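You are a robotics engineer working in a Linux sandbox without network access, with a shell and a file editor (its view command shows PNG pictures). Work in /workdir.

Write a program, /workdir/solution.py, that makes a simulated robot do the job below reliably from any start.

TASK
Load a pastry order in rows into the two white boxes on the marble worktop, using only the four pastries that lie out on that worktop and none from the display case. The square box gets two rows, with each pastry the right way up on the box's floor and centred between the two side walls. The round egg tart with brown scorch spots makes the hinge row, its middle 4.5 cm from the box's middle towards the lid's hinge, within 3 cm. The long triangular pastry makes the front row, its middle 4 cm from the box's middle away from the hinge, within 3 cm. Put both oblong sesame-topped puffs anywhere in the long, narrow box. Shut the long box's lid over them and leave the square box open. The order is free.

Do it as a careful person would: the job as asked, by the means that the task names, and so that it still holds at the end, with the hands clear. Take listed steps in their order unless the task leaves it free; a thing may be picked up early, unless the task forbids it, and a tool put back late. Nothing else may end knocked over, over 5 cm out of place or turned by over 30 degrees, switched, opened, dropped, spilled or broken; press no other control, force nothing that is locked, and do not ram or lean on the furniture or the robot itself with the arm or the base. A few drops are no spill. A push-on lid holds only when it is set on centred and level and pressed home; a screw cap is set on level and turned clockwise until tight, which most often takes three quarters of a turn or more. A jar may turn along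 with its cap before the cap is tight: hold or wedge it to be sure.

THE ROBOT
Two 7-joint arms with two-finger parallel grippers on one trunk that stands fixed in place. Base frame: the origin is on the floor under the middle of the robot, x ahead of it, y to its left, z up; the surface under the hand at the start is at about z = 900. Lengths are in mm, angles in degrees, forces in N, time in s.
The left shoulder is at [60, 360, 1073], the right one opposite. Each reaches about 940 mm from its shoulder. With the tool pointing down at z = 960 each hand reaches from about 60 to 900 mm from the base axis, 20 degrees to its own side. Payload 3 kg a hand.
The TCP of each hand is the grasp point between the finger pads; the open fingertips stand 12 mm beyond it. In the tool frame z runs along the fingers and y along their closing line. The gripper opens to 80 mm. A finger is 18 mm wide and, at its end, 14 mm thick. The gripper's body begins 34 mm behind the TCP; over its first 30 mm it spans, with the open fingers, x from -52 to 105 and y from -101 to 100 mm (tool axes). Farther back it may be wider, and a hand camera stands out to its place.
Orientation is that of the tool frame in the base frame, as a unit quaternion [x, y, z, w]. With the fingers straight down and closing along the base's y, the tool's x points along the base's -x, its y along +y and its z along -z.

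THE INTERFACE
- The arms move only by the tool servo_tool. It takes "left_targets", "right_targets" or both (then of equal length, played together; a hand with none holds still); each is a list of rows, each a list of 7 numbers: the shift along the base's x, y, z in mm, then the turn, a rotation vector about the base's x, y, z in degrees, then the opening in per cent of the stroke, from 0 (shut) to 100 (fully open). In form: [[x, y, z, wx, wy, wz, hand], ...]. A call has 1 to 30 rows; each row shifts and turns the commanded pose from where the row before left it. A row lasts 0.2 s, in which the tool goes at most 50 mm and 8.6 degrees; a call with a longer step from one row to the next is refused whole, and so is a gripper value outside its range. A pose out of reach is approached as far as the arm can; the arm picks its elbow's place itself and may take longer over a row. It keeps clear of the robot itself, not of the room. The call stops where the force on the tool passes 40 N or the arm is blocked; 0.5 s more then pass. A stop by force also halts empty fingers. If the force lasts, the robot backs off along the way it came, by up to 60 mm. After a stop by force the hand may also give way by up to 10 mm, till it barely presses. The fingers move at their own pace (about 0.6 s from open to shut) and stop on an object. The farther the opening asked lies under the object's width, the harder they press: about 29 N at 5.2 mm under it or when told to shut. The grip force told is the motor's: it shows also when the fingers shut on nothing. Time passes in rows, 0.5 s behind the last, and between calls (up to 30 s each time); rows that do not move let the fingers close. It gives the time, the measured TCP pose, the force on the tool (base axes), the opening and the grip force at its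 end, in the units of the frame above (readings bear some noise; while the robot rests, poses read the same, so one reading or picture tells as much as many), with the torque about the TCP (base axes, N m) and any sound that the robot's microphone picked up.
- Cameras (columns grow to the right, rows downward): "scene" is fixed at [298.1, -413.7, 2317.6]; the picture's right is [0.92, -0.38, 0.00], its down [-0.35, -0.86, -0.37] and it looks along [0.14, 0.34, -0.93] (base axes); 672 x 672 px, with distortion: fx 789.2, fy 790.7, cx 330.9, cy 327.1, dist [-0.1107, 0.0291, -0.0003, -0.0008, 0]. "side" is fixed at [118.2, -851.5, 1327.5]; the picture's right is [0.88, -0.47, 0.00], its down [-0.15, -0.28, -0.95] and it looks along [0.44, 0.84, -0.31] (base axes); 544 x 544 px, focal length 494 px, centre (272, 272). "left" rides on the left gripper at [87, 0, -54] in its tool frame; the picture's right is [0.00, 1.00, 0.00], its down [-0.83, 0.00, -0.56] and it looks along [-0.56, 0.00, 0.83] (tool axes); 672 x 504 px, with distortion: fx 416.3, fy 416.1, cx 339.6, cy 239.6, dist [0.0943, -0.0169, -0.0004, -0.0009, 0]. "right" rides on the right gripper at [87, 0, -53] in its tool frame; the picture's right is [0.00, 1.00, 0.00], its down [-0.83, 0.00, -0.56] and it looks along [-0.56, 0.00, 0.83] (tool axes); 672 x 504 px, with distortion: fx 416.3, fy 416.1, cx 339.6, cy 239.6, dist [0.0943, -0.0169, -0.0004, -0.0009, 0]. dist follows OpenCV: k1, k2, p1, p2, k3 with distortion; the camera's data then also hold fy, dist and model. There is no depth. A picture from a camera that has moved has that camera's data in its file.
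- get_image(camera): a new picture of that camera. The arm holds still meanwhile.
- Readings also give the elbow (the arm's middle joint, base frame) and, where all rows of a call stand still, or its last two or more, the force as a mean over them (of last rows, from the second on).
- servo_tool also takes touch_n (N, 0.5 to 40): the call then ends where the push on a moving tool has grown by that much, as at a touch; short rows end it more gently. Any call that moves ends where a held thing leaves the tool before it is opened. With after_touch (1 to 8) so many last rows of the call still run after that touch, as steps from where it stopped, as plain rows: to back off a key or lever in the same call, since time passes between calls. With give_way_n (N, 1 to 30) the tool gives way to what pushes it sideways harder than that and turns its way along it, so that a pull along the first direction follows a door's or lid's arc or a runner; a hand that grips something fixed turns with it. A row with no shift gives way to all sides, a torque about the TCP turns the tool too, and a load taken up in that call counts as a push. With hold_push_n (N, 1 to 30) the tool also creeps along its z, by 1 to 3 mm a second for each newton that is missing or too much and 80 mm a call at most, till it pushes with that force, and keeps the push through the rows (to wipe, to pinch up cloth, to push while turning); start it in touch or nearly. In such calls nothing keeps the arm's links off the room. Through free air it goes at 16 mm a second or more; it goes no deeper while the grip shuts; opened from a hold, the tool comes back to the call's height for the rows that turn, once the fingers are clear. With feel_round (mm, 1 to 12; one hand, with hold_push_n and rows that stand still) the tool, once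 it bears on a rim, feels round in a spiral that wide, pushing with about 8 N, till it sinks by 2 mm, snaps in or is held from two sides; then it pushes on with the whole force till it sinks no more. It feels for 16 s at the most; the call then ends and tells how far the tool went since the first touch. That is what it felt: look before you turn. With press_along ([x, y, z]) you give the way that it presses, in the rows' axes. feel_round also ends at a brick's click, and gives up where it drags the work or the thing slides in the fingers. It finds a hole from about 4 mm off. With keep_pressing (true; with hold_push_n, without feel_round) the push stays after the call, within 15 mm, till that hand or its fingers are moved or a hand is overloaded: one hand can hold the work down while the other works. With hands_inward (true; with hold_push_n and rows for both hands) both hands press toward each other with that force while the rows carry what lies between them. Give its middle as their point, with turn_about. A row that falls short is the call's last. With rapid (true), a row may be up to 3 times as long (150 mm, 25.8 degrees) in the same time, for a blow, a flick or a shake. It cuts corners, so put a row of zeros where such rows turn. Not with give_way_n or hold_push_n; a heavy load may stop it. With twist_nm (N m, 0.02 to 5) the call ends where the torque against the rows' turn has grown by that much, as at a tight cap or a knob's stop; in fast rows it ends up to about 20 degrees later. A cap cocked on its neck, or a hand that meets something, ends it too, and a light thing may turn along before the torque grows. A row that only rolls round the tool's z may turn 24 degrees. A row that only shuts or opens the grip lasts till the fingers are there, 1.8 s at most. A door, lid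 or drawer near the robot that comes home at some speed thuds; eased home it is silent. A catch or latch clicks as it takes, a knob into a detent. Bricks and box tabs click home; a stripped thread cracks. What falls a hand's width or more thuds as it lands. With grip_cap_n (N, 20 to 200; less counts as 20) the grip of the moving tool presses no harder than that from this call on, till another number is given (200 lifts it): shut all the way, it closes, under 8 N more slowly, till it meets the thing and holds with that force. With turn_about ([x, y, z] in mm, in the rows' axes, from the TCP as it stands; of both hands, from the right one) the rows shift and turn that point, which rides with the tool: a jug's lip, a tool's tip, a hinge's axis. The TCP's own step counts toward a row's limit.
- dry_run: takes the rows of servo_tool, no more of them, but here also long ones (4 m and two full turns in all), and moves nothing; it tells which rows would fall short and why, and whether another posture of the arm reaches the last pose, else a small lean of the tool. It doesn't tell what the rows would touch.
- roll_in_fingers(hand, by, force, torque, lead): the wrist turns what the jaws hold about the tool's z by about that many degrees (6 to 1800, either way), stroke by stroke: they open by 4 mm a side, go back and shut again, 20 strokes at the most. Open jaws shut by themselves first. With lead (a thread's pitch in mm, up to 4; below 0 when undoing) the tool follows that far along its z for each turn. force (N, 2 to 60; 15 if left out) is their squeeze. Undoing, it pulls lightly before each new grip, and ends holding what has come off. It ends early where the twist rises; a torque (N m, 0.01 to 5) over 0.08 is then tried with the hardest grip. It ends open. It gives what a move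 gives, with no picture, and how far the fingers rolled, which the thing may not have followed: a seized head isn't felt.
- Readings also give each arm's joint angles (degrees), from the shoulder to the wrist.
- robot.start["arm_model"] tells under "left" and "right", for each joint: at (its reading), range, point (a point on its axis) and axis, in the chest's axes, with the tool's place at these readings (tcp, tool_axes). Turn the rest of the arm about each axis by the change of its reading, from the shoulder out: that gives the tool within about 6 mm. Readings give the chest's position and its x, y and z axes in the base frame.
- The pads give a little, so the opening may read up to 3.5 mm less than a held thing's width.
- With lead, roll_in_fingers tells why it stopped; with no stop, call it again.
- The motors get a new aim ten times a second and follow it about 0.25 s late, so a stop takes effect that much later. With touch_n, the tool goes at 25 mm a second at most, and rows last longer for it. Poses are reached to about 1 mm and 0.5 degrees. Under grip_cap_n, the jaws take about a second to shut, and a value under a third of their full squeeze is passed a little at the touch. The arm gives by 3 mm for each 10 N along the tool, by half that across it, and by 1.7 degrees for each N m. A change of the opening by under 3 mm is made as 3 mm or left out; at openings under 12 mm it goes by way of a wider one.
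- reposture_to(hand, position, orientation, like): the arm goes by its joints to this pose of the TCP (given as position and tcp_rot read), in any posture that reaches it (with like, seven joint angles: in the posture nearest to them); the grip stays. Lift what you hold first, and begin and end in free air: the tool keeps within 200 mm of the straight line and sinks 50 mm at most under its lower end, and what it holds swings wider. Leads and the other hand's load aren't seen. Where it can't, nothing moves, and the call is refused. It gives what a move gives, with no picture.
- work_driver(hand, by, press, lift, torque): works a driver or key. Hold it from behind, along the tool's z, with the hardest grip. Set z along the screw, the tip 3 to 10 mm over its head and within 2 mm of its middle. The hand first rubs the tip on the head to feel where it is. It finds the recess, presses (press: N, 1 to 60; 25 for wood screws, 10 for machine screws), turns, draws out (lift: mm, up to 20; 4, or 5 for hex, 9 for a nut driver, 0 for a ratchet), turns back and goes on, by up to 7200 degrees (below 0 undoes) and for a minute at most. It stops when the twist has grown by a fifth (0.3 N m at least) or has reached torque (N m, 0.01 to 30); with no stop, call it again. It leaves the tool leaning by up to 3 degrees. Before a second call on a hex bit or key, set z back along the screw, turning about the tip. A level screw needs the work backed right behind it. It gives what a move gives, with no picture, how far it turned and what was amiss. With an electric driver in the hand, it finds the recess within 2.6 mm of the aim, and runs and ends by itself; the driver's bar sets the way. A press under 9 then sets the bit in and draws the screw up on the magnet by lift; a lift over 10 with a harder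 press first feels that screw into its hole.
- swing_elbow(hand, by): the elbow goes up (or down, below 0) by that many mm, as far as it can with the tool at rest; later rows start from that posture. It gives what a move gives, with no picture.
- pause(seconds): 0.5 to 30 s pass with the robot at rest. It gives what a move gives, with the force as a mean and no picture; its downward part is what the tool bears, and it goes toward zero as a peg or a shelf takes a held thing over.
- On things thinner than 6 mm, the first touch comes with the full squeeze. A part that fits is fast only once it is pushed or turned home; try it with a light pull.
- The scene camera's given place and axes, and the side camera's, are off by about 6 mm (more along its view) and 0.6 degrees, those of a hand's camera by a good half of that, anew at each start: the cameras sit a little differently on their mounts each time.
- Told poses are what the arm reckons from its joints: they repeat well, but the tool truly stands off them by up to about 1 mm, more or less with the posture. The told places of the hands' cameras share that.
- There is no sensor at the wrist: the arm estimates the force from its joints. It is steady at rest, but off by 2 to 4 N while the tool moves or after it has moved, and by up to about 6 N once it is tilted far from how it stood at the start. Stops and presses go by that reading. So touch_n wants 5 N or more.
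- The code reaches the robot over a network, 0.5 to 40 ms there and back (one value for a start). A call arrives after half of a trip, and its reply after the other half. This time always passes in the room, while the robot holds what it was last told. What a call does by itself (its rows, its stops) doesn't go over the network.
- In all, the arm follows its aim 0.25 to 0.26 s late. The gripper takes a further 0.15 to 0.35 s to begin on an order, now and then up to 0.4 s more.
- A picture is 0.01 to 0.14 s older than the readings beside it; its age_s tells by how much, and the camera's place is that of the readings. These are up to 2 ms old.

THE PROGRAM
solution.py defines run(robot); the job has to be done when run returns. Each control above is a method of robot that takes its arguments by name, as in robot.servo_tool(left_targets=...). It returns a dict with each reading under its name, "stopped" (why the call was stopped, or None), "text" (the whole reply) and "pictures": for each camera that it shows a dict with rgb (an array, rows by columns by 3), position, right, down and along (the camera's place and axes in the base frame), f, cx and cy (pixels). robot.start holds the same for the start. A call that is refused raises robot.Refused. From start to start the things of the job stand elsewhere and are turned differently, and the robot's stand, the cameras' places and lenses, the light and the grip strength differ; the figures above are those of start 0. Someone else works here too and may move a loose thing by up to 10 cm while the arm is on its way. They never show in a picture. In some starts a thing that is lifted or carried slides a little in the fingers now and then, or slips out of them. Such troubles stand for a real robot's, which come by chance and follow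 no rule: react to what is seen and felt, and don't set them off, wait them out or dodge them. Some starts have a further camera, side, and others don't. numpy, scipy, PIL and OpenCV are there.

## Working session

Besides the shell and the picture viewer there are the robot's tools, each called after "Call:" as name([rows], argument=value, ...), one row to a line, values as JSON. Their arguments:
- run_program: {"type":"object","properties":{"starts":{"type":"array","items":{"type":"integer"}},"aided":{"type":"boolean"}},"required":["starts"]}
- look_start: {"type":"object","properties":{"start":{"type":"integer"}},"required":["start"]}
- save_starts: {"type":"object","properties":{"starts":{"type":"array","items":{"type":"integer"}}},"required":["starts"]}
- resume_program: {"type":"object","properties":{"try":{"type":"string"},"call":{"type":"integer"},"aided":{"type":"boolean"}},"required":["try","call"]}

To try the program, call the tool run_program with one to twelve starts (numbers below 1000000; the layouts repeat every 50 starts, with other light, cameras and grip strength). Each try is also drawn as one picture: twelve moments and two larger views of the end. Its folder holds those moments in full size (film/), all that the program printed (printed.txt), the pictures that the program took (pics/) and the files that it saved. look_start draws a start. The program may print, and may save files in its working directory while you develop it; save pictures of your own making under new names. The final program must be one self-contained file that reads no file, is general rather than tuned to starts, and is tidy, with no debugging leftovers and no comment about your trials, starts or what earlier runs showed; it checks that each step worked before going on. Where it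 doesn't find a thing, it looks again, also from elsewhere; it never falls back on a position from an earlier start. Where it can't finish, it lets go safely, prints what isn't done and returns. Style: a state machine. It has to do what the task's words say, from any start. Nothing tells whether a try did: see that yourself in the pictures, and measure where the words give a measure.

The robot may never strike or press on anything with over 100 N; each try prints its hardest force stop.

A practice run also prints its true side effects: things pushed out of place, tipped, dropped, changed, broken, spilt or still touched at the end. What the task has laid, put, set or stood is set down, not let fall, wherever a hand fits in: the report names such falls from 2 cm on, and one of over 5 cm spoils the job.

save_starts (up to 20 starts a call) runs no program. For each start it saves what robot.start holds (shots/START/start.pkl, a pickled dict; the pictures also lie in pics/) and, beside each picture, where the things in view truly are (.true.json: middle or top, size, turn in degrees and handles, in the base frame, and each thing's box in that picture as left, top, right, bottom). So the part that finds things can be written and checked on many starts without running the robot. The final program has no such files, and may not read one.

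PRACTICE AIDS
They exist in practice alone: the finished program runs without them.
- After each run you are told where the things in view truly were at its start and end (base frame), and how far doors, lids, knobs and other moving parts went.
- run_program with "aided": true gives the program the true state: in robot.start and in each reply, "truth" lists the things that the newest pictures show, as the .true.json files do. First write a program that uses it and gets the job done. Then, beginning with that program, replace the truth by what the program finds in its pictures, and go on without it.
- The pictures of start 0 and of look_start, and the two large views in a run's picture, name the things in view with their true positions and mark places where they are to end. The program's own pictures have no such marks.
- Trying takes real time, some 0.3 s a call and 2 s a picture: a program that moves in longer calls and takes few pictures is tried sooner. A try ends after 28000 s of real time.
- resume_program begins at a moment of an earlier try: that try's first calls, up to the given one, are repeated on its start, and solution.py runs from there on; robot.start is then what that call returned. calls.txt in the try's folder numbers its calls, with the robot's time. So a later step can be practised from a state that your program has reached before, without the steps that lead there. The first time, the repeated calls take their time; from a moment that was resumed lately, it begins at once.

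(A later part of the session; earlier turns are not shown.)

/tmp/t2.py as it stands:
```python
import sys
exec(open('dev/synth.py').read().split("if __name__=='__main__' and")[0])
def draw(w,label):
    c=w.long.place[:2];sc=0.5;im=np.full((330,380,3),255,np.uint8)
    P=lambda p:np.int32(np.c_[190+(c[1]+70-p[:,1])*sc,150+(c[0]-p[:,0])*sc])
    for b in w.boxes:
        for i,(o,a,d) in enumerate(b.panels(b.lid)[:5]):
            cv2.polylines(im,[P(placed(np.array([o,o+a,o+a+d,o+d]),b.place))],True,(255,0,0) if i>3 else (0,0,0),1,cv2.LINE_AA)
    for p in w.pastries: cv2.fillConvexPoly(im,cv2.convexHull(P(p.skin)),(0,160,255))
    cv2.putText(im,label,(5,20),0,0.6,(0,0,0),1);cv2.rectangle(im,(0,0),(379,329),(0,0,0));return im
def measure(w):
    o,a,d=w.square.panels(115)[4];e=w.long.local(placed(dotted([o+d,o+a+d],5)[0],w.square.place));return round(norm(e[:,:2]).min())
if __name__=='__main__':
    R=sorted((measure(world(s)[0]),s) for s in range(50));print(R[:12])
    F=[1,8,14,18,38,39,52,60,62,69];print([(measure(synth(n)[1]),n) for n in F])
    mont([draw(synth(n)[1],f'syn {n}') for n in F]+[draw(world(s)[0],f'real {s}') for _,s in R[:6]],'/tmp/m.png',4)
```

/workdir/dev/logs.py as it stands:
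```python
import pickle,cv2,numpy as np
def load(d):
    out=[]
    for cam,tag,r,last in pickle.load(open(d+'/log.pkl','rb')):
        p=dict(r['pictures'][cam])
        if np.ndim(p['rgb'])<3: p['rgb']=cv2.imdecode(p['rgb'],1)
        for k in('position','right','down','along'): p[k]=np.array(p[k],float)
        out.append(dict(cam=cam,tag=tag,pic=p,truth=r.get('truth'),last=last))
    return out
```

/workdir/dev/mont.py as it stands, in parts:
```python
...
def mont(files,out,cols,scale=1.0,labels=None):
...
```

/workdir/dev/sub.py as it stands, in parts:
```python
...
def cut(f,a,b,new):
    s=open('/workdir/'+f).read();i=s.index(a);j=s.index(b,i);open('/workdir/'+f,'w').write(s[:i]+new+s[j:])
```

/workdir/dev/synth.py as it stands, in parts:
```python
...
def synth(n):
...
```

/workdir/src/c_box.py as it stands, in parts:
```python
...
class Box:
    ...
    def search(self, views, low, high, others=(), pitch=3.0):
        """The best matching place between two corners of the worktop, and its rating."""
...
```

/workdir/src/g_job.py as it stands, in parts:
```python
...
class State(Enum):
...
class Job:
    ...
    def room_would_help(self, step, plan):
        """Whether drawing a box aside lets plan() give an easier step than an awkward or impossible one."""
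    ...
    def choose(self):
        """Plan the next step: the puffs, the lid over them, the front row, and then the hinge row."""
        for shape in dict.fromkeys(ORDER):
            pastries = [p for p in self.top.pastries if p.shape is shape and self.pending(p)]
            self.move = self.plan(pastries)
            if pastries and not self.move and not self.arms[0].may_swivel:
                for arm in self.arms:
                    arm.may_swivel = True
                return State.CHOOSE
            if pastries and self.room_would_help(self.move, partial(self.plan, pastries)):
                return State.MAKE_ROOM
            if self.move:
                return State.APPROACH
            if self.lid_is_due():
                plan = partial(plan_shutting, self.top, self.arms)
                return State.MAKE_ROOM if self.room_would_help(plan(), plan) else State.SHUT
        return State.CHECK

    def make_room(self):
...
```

```bash
cd /workdir && export OMP_NUM_THREADS=1 OPENBLAS_NUM_THREADS=1; python - <<'EOF'
import sys;sys.path.insert(0,'dev')
from sub import sub,cut
f='src/g_job.py'
cut(f,'''            if pastries and not self.move and not self.arms[0]''','''            if self.lid_is_due''','''            if pastries and self.room_would_help(self.move, partial(self.plan, pastries)):
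                return State.MAKE_ROOM
            if self.move:
                return State.APPROACH
            if pastries and not any(arm.may_swivel for arm in self.arms):
                for arm in self.arms:
                    arm.may_swivel = True
                return State.CHOOSE
''')
EOF
sed -n '/def choose/,/def approach/p' src/g_job.py; (while pgrep -f dev/synth.py >/dev/null; do sleep 20; done; echo done)
```

```text
    def choose(self):
        """Plan the next step: the puffs, the lid over them, the front row, and then the hinge row."""
        for shape in dict.fromkeys(ORDER):
            pastries = [p for p in self.top.pastries if p.shape is shape and self.pending(p)]
            self.move = self.plan(pastries)
            if pastries and self.room_would_help(self.move, partial(self.plan, pastries)):
                return State.MAKE_ROOM
            if self.move:
                return State.APPROACH
            if pastries and not any(arm.may_swivel for arm in self.arms):
                for arm in self.arms:
                    arm.may_swivel = True
                return State.CHOOSE
            if self.lid_is_due():
                plan = partial(plan_shutting, self.top, self.arms)
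                return State.MAKE_ROOM if self.room_would_help(plan(), plan) else State.SHUT
        return State.CHECK

    def make_room(self):
        """Draw a box aside a little, so that a lid is less in the way; no box is drawn twice."""
        box, way = self.drawings[-1]
        if self.sweep(plan_drawing(self.top, self.arms, box, way), TOUCH + 3):
            self.top.move_box(box, box.drawn(way))
        self.measure_box(box, (260, 320))
        return State.CHOOSE

    def approach(self):
Still running in the background as job /tmp/bash_jobs.1000/367e406ff46d (pid 12621).
```

```bash
cd /workdir; pgrep -fa dev/synth.py | head -5; cat /tmp/synth_[ab].txt | wc -l; cat /tmp/synth_[ab].txt | sed 's/\[carry[^]]*\]//g' | grep "\['\|NO\|TROUBLE\|ROOM\|SWIVEL\|Error"
```

```text
134
126 (15) NOWAY carry ses  27
131 (23)  | SWIVEL |   30
135 (23)  | ROOM squa(0, -1) | ROOM long(0, -1) | ses PUSH25 r0 c18(28,28) | ses l-25 c16(18,2) |   52
136 (49) SWIVEL | ROOM squa(1, 0) |  ['sesame puff'] 95
144 (15)  |  | SWIVEL | ROOM squa(0, -1) | egg DRAG100 l-33 c14 |   115
148 (4) SWIVEL | ROOM squa(0, -1) | ses DRAG70 r-18 c17(18,30)  222
160 (3)  | SWIVEL | ROOM squa(0, -1) | egg l-18 c14(3,8)  62
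203 (15)  | SWIVEL | ROOM squa(-1, 0) |   48
209 (35) ses r-13/-5 c18(20,2) | SWIVEL ['sesame puff'] 86
231 (10)  | ROOM squa(0, -1) | tri DRAG130 l-33 c18(16,26) |   72
236 (26) ROOM squa(0, -1)  51
239 (41)  | tri DRAG100 l0 c12 |  | SWIVEL | ROOM squa(0, -1) | egg DRAG70 l-33 c14  117
256 (22) SWIVEL |  | ses DRAG25 r0 c13 |   49
257 (37) SWIVEL | ROOM long(1, 0) |   46
262 (37) ses l-9/5 c21(20,1) | ROOM squa(-1, 0) | tri l0/5 c17(11,2)  115
263 (42) ROOM squa(0, -1) | ses r-25/-5 c15(17,6)  49
265 (37) SWIVEL ['sesame puff', 'sesame puff'] 155
```

```bash
cd /workdir && export OMP_NUM_THREADS=1 OPENBLAS_NUM_THREADS=1; cat /tmp/synth_[ab].txt | wc -l; cat /tmp/synth_[ab].txt | sed 's/\[carry[^]]*\]//g' | grep "\['\|NO\|TROUBLE\|Error"; cat > /tmp/t7.py <<'EOF'
exec(open('/tmp/t2.py').read().split("if __name__=='__main__':\n")[0])
import re
F=[int(l.split()[0]) for f in 'ab' for l in open(f'/tmp/synth_{f}.txt') if re.search(r"\['|NO|TROUBLE",l)]
mont([draw(synth(n)[1],f'syn {n}') for n in F],'/tmp/m.png',4)
EOF
python /tmp/t7.py
```

```text
143
126 (15) NOWAY carry ses  27
136 (49) SWIVEL | ROOM squa(1, 0) |  ['sesame puff'] 95
209 (35) ses r-13/-5 c18(20,2) | SWIVEL ['sesame puff'] 86
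265 (37) SWIVEL ['sesame puff', 'sesame puff'] 155
```

View /tmp/m.png

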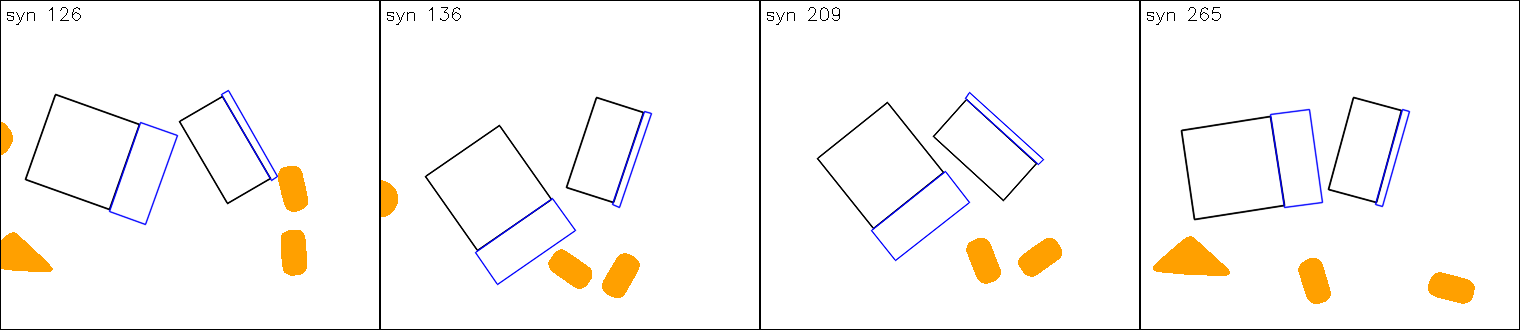

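```bash
cd /workdir && export OMP_NUM_THREADS=1 OPENBLAS_NUM_THREADS=1; pkill -f dev/synth.py; dev/mk final; cp -r src /tmp/src_077; cp solution.py /tmp/final_077.py; wc -l solution.py
```

```text
undefined {'col', 'tocsr', 'trouble'} unused set() long []
built
1873 solution.py
```

Call:
run_program(starts=[190,191,192,193,194,195,196,197,198,199,202,215])

```text
start 190: the program ran to its end; ended at 656 s after 529 calls; force stops 0; side effects: none; picture: runs/077_start190/film.png
truly, at the start (base frame, mm): portuguese egg tart middle [701.0, 447.0, 915.0], turned -51.0 degrees; four-tart box top [604.0, 151.0, 901.0], turned 42.0 degrees; curry puff middle [482.0, 379.0, 918.0], turned -88.0 degrees; sesame pork puff middle [476.0, -75.0, 919.0], turned 73.0 degrees; long puff box top [705.0, -141.0, 901.0], turned -164.0 degrees; sesame pork puff middle [646.0, -319.0, 919.0], turned -119.0 degrees; long puff box lid middle [720.0, -196.0, 1008.0], turned to 98.0 degrees (shut 0.0, open 115.0); four-tart box lid middle [517.0, 248.0, 1038.0], turned to 115.0 degrees (shut 0.0, open 115.0); long puff box middle [705.0, -141.0, 926.0], turned -164.0 degrees; four-tart box middle [604.0, 151.0, 925.0], turned 42.0 degrees; tongs middle [636.0, -411.0, 915.0], turned 2.0 degrees
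truly, at the end (base frame, mm): portuguese egg tart middle [573.0, 184.0, 919.0], turned 169.0 degrees; four-tart box top [604.0, 151.0, 901.0], turned 42.0 degrees; curry puff middle [631.0, 123.0, 922.0], turned -137.0 degrees; sesame pork puff middle [671.0, -152.0, 923.0], turned 105.0 degrees; sesame pork puff middle [741.0, -133.0, 923.0], turned 104.0 degrees; long puff box lid middle [703.0, -137.0, 952.0], turned to -0.0 degrees (shut 0.0, open 115.0)
truly, parts that move: long puff box lid turns from 0 (shut) to 115 (open) degrees: 98 at the start, -0 to 98 on the way, -0 at the end; four-tart box lid turns from 0 (shut) to 115 (open) degrees: 115 at the start, 115 to 115 on the way, 115 at the end

start 191: the program ran to its end; ended at 743 s after 602 calls; force stops 0; side effects: none; picture: runs/077_start191/film.png
truly, at the start (base frame, mm): portuguese egg tart middle [571.0, 581.0, 915.0], turned -79.0 degrees; four-tart box top [627.0, 383.0, 901.0], turned 21.0 degrees; curry puff middle [462.0, 521.0, 918.0], turned -93.0 degrees; sesame pork puff middle [482.0, -56.0, 919.0], turned 82.0 degrees; long puff box top [638.0, 118.0, 901.0], turned -88.0 degrees; sesame pork puff middle [608.0, -42.0, 919.0], turned -166.0 degrees; long puff box lid middle [695.0, 119.0, 1008.0], turned to 98.0 degrees (shut 0.0, open 115.0); four-tart box lid middle [579.0, 505.0, 1038.0], turned to 115.0 degrees (shut 0.0, open 115.0); long puff box middle [638.0, 118.0, 926.0], turned -88.0 degrees; four-tart box middle [627.0, 383.0, 925.0], turned 21.0 degrees; tongs middle [596.0, -264.0, 915.0], turned -3.0 degrees; tea bag sachet middle [741.0, 681.0, 910.0], turned -93.0 degrees
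truly, at the end (base frame, mm): portuguese egg tart middle [610.0, 425.0, 919.0], turned 51.0 degrees; four-tart box top [627.0, 383.0, 901.0], turned 21.0 degrees; curry puff middle [644.0, 350.0, 922.0], turned 24.0 degrees; sesame pork puff middle [636.0, 82.0, 923.0], turned 2.0 degrees; sesame pork puff middle [636.0, 153.0, 923.0], turned 180.0 degrees; long puff box lid middle [631.0, 118.0, 952.0], turned to -0.0 degrees (shut 0.0, open 115.0); four-tart box lid middle [579.0, 505.0, 1038.0], turned to 115.0 degrees (shut 0.0, open 115.0)
truly, parts that move: long puff box lid turns from 0 (shut) to 115 (open) degrees: 98 at the start, -0 to 98 on the way, -0 at the end; four-tart box lid turns from 0 (shut) to 115 (open) degrees: 115 at the start, 115 to 115 on the way, 115 at the end

start 192: the program ran to its end; ended at 581 s after 465 calls; force stops 0; side effects: none; picture: runs/077_start192/film.png
truly, at the start (base frame, mm): portuguese egg tart middle [670.0, 410.0, 915.0], turned -11.0 degrees; four-tart box top [583.0, 192.0, 901.0], turned 99.0 degrees; curry puff middle [469.0, 627.0, 918.0], turned -83.0 degrees; sesame pork puff middle [489.0, -5.0, 919.0], turned -129.0 degrees; long puff box top [674.0, -58.0, 901.0], turned 2.0 degrees; sesame pork puff middle [595.0, -305.0, 919.0], turned -8.0 degrees; long puff box lid middle [672.0, 0.0, 1008.0], turned to 98.0 degrees (shut 0.0, open 115.0); four-tart box lid middle [454.0, 171.0, 1038.0], turned to 115.0 degrees (shut 0.0, open 115.0); four-tart box middle [583.0, 192.0, 925.0], turned 99.0 degrees; long puff box middle [674.0, -58.0, 926.0], turned 2.0 degrees; tongs middle [661.0, -420.0, 915.0], turned 7.0 degrees
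truly, at the end (base frame, mm): portuguese egg tart middle [541.0, 185.0, 919.0], turned -137.0 degrees; four-tart box top [584.0, 192.0, 901.0], turned 99.0 degrees; curry puff middle [620.0, 196.0, 922.0], turned -81.0 degrees; sesame pork puff middle [714.0, -55.0, 923.0], turned -87.0 degrees; sesame pork puff middle [637.0, -61.0, 923.0], turned 90.0 degrees; long puff box lid middle [674.0, -63.0, 952.0], turned to -0.0 degrees (shut 0.0, open 115.0)
truly, parts that move: long puff box lid turns from 0 (shut) to 115 (open) degrees: 98 at the start, -0 to 98 on the way, -0 at the end; four-tart box lid turns from 0 (shut) to 115 (open) degrees: 115 at the start, 115 to 115 on the way, 115 at the end

start 193: the program ran to its end; ended at 640 s after 501 calls; force stops 0; side effects: none; picture: runs/077_start193/film.png
truly, at the start (base frame, mm): portuguese egg tart middle [641.0, 470.0, 915.0], turned -11.0 degrees; four-tart box top [588.0, 214.0, 901.0], turned 0.0 degrees; curry puff middle [423.0, 476.0, 918.0], turned -88.0 degrees; sesame pork puff middle [438.0, 32.0, 919.0], turned -137.0 degrees; long puff box top [657.0, -162.0, 901.0], turned -111.0 degrees; sesame pork puff middle [498.0, -265.0, 919.0], turned 75.0 degrees; long puff box lid middle [711.0, -183.0, 1008.0], turned to 98.0 degrees (shut 0.0, open 115.0); four-tart box lid middle [588.0, 345.0, 1038.0], turned to 115.0 degrees (shut 0.0, open 115.0); tongs middle [583.0, -355.0, 915.0], turned 2.0 degrees; four-tart box middle [588.0, 214.0, 925.0], turned 0.0 degrees; long puff box middle [657.0, -162.0, 926.0], turned -111.0 degrees
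truly, at the end (base frame, mm): portuguese egg tart middle [588.0, 257.0, 919.0], turned 151.0 degrees; four-tart box top [588.0, 214.0, 901.0], turned 0.0 degrees; curry puff middle [593.0, 177.0, 922.0], turned 5.0 degrees; sesame pork puff middle [646.0, -197.0, 923.0], turned 159.0 degrees; sesame pork puff middle [674.0, -130.0, 923.0], turned 157.0 degrees; long puff box lid middle [653.0, -161.0, 952.0], turned to -0.0 degrees (shut 0.0, open 115.0)
truly, parts that move: long puff box lid turns from 0 (shut) to 115 (open) degrees: 98 at the start, -0 to 98 on the way, -0 at the end; four-tart box lid turns from 0 (shut) to 115 (open) degrees: 115 at the start, 115 to 115 on the way, 115 at the end

start 194: the program ran to its end; ended at 701 s after 555 calls; force stops 0; side effects: none; picture: runs/077_start194/film.png
truly, at the start (base frame, mm): portuguese egg tart middle [688.0, 552.0, 915.0], turned -127.0 degrees; four-tart box top [645.0, 285.0, 901.0], turned -7.0 degrees; curry puff middle [459.0, 570.0, 918.0], turned -92.0 degrees; sesame pork puff middle [709.0, 88.0, 919.0], turned 26.0 degrees; long puff box top [648.0, -42.0, 901.0], turned 15.0 degrees; sesame pork puff middle [488.0, -111.0, 919.0], turned 99.0 degrees; long puff box lid middle [633.0, 14.0, 1008.0], turned to 98.0 degrees (shut 0.0, open 115.0); long puff box middle [648.0, -42.0, 926.0], turned 15.0 degrees; tongs middle [586.0, -238.0, 915.0], turned -2.0 degrees; four-tart box lid middle [660.0, 416.0, 1038.0], turned to 115.0 degrees (shut 0.0, open 115.0); four-tart box middle [645.0, 285.0, 925.0], turned -7.0 degrees
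truly, at the end (base frame, mm): portuguese egg tart middle [650.0, 326.0, 919.0], turned 84.0 degrees; four-tart box top [645.0, 285.0, 901.0], turned -7.0 degrees; curry puff middle [644.0, 249.0, 922.0], turned -6.0 degrees; sesame pork puff middle [611.0, -53.0, 923.0], turned 105.0 degrees; sesame pork puff middle [685.0, -33.0, 923.0], turned 102.0 degrees; long puff box lid middle [649.0, -47.0, 952.0], turned to -0.0 degrees (shut 0.0, open 115.0)
truly, parts that move: long puff box lid turns from 0 (shut) to 115 (open) degrees: 98 at the start, -0 to 98 on the way, -0 at the end; four-tart box lid turns from 0 (shut) to 115 (open) degrees: 115 at the start, 115 to 115 on the way, 115 at the end

start 195: the program ran to its end; ended at 711 s after 595 calls; force stops 0; side effects: none; picture: runs/077_start195/film.png
truly, at the start (base frame, mm): portuguese egg tart middle [687.0, 510.0, 915.0], turned 55.0 degrees; four-tart box top [606.0, 56.0, 901.0], turned -174.0 degrees; curry puff middle [497.0, 458.0, 918.0], turned -89.0 degrees; sesame pork puff middle [477.0, -183.0, 919.0], turned 117.0 degrees; long puff box top [659.0, -209.0, 901.0], turned 27.0 degrees; sesame pork puff middle [530.0, -376.0, 919.0], turned -147.0 degrees; long puff box lid middle [633.0, -158.0, 1008.0], turned to 98.0 degrees (shut 0.0, open 115.0); four-tart box lid middle [620.0, -74.0, 1038.0], turned to 115.0 degrees (shut 0.0, open 115.0); four-tart box middle [606.0, 56.0, 925.0], turned -174.0 degrees; long puff box middle [659.0, -209.0, 926.0], turned 27.0 degrees
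truly, at the end (base frame, mm): portuguese egg tart middle [611.0, 11.0, 919.0], turned -72.0 degrees; four-tart box top [606.0, 57.0, 901.0], turned -174.0 degrees; curry puff middle [601.0, 97.0, 922.0], turned 7.0 degrees; sesame pork puff middle [626.0, -224.0, 923.0], turned -63.0 degrees; sesame pork puff middle [694.0, -192.0, 923.0], turned -66.0 degrees; long puff box lid middle [662.0, -214.0, 952.0], turned to -0.0 degrees (shut 0.0, open 115.0)
truly, parts that move: long puff box lid turns from 0 (shut) to 115 (open) degrees: 98 at the start, -0 to 98 on the way, -0 at the end; four-tart box lid turns from 0 (shut) to 115 (open) degrees: 115 at the start, 115 to 115 on the way, 115 at the end

start 196: the program ran to its end; ended at 672 s after 521 calls; force stops 0; side effects: none; picture: runs/077_start196/film.png
truly, at the start (base frame, mm): portuguese egg tart middle [609.0, 616.0, 915.0], turned -127.0 degrees; four-tart box top [577.0, 313.0, 901.0], turned -15.0 degrees; curry puff middle [442.0, 598.0, 918.0], turned -87.0 degrees; sesame pork puff middle [503.0, 69.0, 919.0], turned -105.0 degrees; long puff box top [629.0, -104.0, 901.0], turned -80.0 degrees; sesame pork puff middle [502.0, -196.0, 919.0], turned -179.0 degrees; long puff box lid middle [685.0, -95.0, 1008.0], turned to 98.0 degrees (shut 0.0, open 115.0); long puff box middle [629.0, -104.0, 926.0], turned -80.0 degrees; four-tart box lid middle [610.0, 440.0, 1038.0], turned to 115.0 degrees (shut 0.0, open 115.0); tongs middle [588.0, -280.0, 915.0], turned 3.0 degrees; four-tart box middle [577.0, 313.0, 925.0], turned -15.0 degrees
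truly, at the end (base frame, mm): portuguese egg tart middle [587.0, 357.0, 919.0], turned -57.0 degrees; four-tart box top [577.0, 313.0, 901.0], turned -15.0 degrees; curry puff middle [571.0, 277.0, 922.0], turned -12.0 degrees; sesame pork puff middle [624.0, -70.0, 923.0], turned -171.0 degrees; sesame pork puff middle [638.0, -141.0, 923.0], turned -173.0 degrees; long puff box lid middle [623.0, -105.0, 952.0], turned to -0.0 degrees (shut 0.0, open 115.0)
truly, parts that move: long puff box lid turns from 0 (shut) to 115 (open) degrees: 98 at the start, -0 to 98 on the way, -0 at the end; four-tart box lid turns from 0 (shut) to 115 (open) degrees: 115 at the start, 115 to 115 on the way, 115 at the end

start 197: the program ran to its end; ended at 628 s after 502 calls; force stops 0; side effects: none; picture: runs/077_start197/film.png
truly, at the start (base frame, mm): portuguese egg tart middle [547.0, 308.0, 915.0], turned -57.0 degrees; four-tart box top [643.0, 78.0, 901.0], turned 25.0 degrees; curry puff middle [406.0, 218.0, 918.0], turned -93.0 degrees; sesame pork puff middle [483.0, -107.0, 919.0], turned -40.0 degrees; long puff box top [662.0, -222.0, 901.0], turned -93.0 degrees; sesame pork puff middle [445.0, -258.0, 919.0], turned 51.0 degrees; long puff box lid middle [720.0, -226.0, 1008.0], turned to 98.0 degrees (shut 0.0, open 115.0); four-tart box lid middle [588.0, 197.0, 1038.0], turned to 115.0 degrees (shut 0.0, open 115.0); tongs middle [604.0, -445.0, 915.0], turned -3.0 degrees; long puff box middle [662.0, -222.0, 926.0], turned -93.0 degrees; four-tart box middle [643.0, 78.0, 925.0], turned 25.0 degrees
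truly, at the end (base frame, mm): portuguese egg tart middle [624.0, 122.0, 919.0], turned 96.0 degrees; four-tart box top [643.0, 78.0, 901.0], turned 25.0 degrees; curry puff middle [664.0, 47.0, 922.0], turned 30.0 degrees; sesame pork puff middle [667.0, -187.0, 923.0], turned 177.0 degrees; sesame pork puff middle [660.0, -257.0, 923.0], turned -5.0 degrees; long puff box lid middle [658.0, -222.0, 952.0], turned to -0.0 degrees (shut 0.0, open 115.0)
truly, parts that move: long puff box lid turns from 0 (shut) to 115 (open) degrees: 98 at the start, -0 to 98 on the way, -0 at the end; four-tart box lid turns from 0 (shut) to 115 (open) degrees: 115 at the start, 115 to 115 on the way, 115 at the end

start 198: the program ran to its end; ended at 616 s after 486 calls; force stops 0; side effects: none; picture: runs/077_start198/film.png
truly, at the start (base frame, mm): portuguese egg tart middle [692.0, 483.0, 915.0], turned 23.0 degrees; four-tart box top [643.0, 214.0, 901.0], turned -51.0 degrees; curry puff middle [495.0, 575.0, 918.0], turned -94.0 degrees; sesame pork puff middle [444.0, 25.0, 919.0], turned 169.0 degrees; long puff box top [640.0, -76.0, 901.0], turned -59.0 degrees; sesame pork puff middle [449.0, -264.0, 919.0], turned -14.0 degrees; long puff box lid middle [689.0, -46.0, 1008.0], turned to 98.0 degrees (shut 0.0, open 115.0); four-tart box lid middle [745.0, 296.0, 1038.0], turned to 115.0 degrees (shut 0.0, open 115.0); long puff box middle [640.0, -76.0, 926.0], turned -59.0 degrees; four-tart box middle [643.0, 214.0, 925.0], turned -51.0 degrees; tongs middle [570.0, -398.0, 915.0], turned -4.0 degrees
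truly, at the end (base frame, mm): portuguese egg tart middle [681.0, 243.0, 919.0], turned 94.0 degrees; four-tart box top [643.0, 214.0, 901.0], turned -51.0 degrees; curry puff middle [618.0, 186.0, 922.0], turned -46.0 degrees; sesame pork puff middle [622.0, -44.0, 923.0], turned -148.0 degrees; sesame pork puff middle [657.0, -110.0, 923.0], turned 31.0 degrees; long puff box lid middle [635.0, -79.0, 952.0], turned to -0.0 degrees (shut 0.0, open 115.0)
truly, parts that move: long puff box lid turns from 0 (shut) to 115 (open) degrees: 98 at the start, -0 to 98 on the way, -0 at the end; four-tart box lid turns from 0 (shut) to 115 (open) degrees: 115 at the start, 115 to 115 on the way, 115 at the end

start 199: the program ran to its end; ended at 568 s after 463 calls; force stops 0; side effects: none; picture: runs/077_start199/film.png
truly, at the start (base frame, mm): portuguese egg tart middle [649.0, 318.0, 915.0], turned 58.0 degrees; four-tart box top [684.0, 135.0, 901.0], turned 171.0 degrees; curry puff middle [483.0, 432.0, 918.0], turned -84.0 degrees; sesame pork puff middle [508.0, -42.0, 919.0], turned 6.0 degrees; long puff box top [736.0, -129.0, 901.0], turned 1.0 degrees; sesame pork puff middle [501.0, -144.0, 919.0], turned 39.0 degrees; long puff box lid middle [735.0, -71.0, 1008.0], turned to 98.0 degrees (shut 0.0, open 115.0); four-tart box lid middle [663.0, 6.0, 1038.0], turned to 115.0 degrees (shut 0.0, open 115.0); long puff box middle [736.0, -129.0, 926.0], turned 1.0 degrees; four-tart box middle [684.0, 135.0, 925.0], turned 171.0 degrees
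truly, at the end (base frame, mm): portuguese egg tart middle [678.0, 90.0, 919.0], turned 13.0 degrees; four-tart box top [684.0, 135.0, 901.0], turned 171.0 degrees; curry puff middle [690.0, 176.0, 922.0], turned -8.0 degrees; sesame pork puff middle [772.0, -130.0, 923.0], turned 92.0 degrees; sesame pork puff middle [699.0, -131.0, 923.0], turned 90.0 degrees; long puff box lid middle [736.0, -134.0, 952.0], turned to -0.0 degrees (shut 0.0, open 115.0)
truly, parts that move: long puff box lid turns from 0 (shut) to 115 (open) degrees: 98 at the start, -0 to 98 on the way, -0 at the end; four-tart box lid turns from 0 (shut) to 115 (open) degrees: 115 at the start, 115 to 115 on the way, 115 at the end

start 202: the program ran to its end; ended at 745 s after 544 calls; force stops 0; side effects: none; picture: runs/077_start202/film.png
truly, at the start (base frame, mm): portuguese egg tart middle [644.0, 502.0, 915.0], turned 82.0 degrees; four-tart box top [664.0, 340.0, 901.0], turned -176.0 degrees; curry puff middle [479.0, 437.0, 918.0], turned -88.0 degrees; sesame pork puff middle [489.0, 169.0, 919.0], turned 143.0 degrees; long puff box top [707.0, 51.0, 901.0], turned 120.0 degrees; sesame pork puff middle [554.0, -131.0, 919.0], turned -52.0 degrees; long puff box lid middle [657.0, 22.0, 1008.0], turned to 98.0 degrees (shut 0.0, open 115.0); four-tart box lid middle [674.0, 209.0, 1038.0], turned to 115.0 degrees (shut 0.0, open 115.0); long puff box middle [707.0, 51.0, 926.0], turned 120.0 degrees; tongs middle [636.0, -287.0, 915.0], turned 2.0 degrees; four-tart box middle [664.0, 340.0, 925.0], turned -176.0 degrees
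truly, at the end (base frame, mm): portuguese egg tart middle [665.0, 328.0, 919.0], turned 45.0 degrees; four-tart box top [661.0, 374.0, 901.0], turned -176.0 degrees; curry puff middle [661.0, 414.0, 922.0], turned 5.0 degrees; sesame pork puff middle [685.0, 83.0, 923.0], turned 30.0 degrees; sesame pork puff middle [727.0, 19.0, 923.0], turned -151.0 degrees; long puff box lid middle [711.0, 53.0, 952.0], turned to -0.0 degrees (shut 0.0, open 115.0)
truly, parts that move: long puff box lid turns from 0 (shut) to 115 (open) degrees: 98 at the start, -0 to 98 on the way, -0 at the end; four-tart box lid turns from 0 (shut) to 115 (open) degrees: 115 at the start, 115 to 115 on the way, 115 at the end

start 215: the program ran to its end; ended at 750 s after 509 calls; force stops 0; side effects: none; picture: runs/077_start215/film.png
truly, at the start (base frame, mm): portuguese egg tart middle [649.0, 440.0, 915.0], turned 10.0 degrees; four-tart box top [608.0, 282.0, 901.0], turned -12.0 degrees; curry puff middle [432.0, 372.0, 918.0], turned -94.0 degrees; sesame pork puff middle [543.0, -154.0, 919.0], turned 155.0 degrees; long puff box top [638.0, -6.0, 901.0], turned 96.0 degrees; sesame pork puff middle [412.0, -177.0, 919.0], turned 138.0 degrees; long puff box lid middle [581.0, -13.0, 1008.0], turned to 98.0 degrees (shut 0.0, open 115.0); four-tart box lid middle [636.0, 410.0, 1038.0], turned to 115.0 degrees (shut 0.0, open 115.0); four-tart box middle [608.0, 282.0, 925.0], turned -12.0 degrees; long puff box middle [638.0, -6.0, 926.0], turned 96.0 degrees; tongs middle [544.0, -307.0, 915.0], turned -4.0 degrees
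truly, at the end (base frame, mm): portuguese egg tart middle [707.0, 397.0, 915.0], turned 7.0 degrees; four-tart box top [601.0, 249.0, 901.0], turned -12.0 degrees; curry puff middle [591.0, 208.0, 922.0], turned 168.0 degrees; sesame pork puff middle [633.0, 31.0, 923.0], turned 7.0 degrees; sesame pork puff middle [640.0, -41.0, 923.0], turned 5.0 degrees; long puff box lid middle [644.0, -5.0, 952.0], turned to -0.0 degrees (shut 0.0, open 115.0)
truly, parts that move: long puff box lid turns from 0 (shut) to 115 (open) degrees: 98 at the start, -0 to 98 on the way, -0 at the end; four-tart box lid turns from 0 (shut) to 115 (open) degrees: 115 at the start, 115 to 115 on the way, 115 at the end
Not done: 1 egg tart not set down in its place.
```

View /workdir/runs/077_start215/film.png

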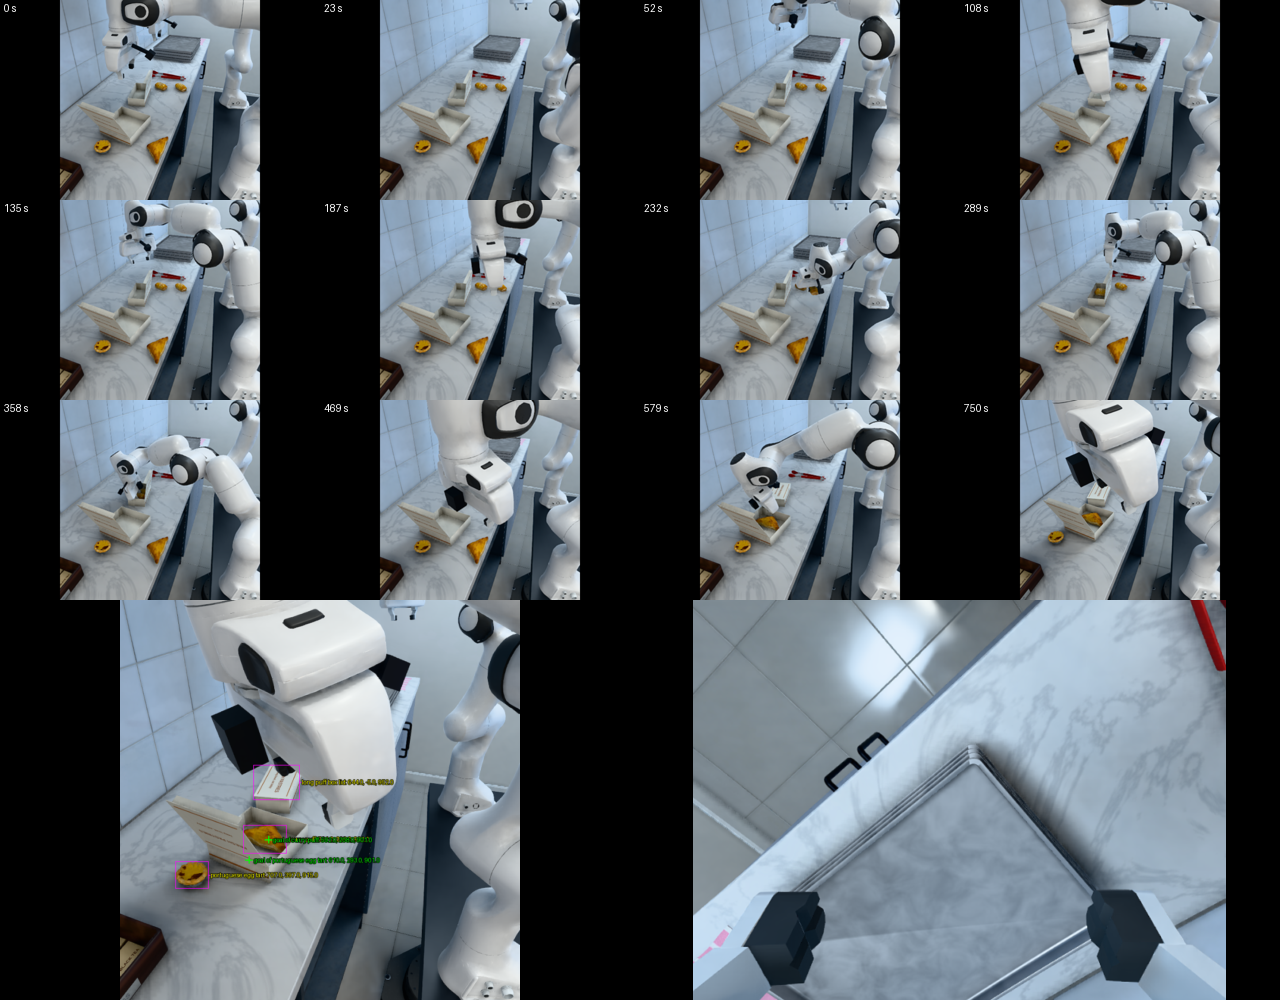

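```bash
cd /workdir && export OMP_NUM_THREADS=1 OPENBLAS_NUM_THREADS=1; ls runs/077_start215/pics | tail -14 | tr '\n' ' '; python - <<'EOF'
exec(open('dev/env.py').read())
F=sorted(glob.glob('runs/077_start215/pics/*.png'),key=lambda f:int(f.split('/')[-1].split('_')[0]))[-9:]
mont([cv2.resize(cv2.imread(f),None,fx=0.6,fy=0.6) for f in F],'/tmp/m.png',3)
EOF
```

```text
493_left.json 493_left.png 508_left.json 508_left.png 510_left.json 510_left.png 527_left.json 527_left.png 540_left.json 540_left.png 545_left.json 545_left.png 549_left.json 549_left.png 
```

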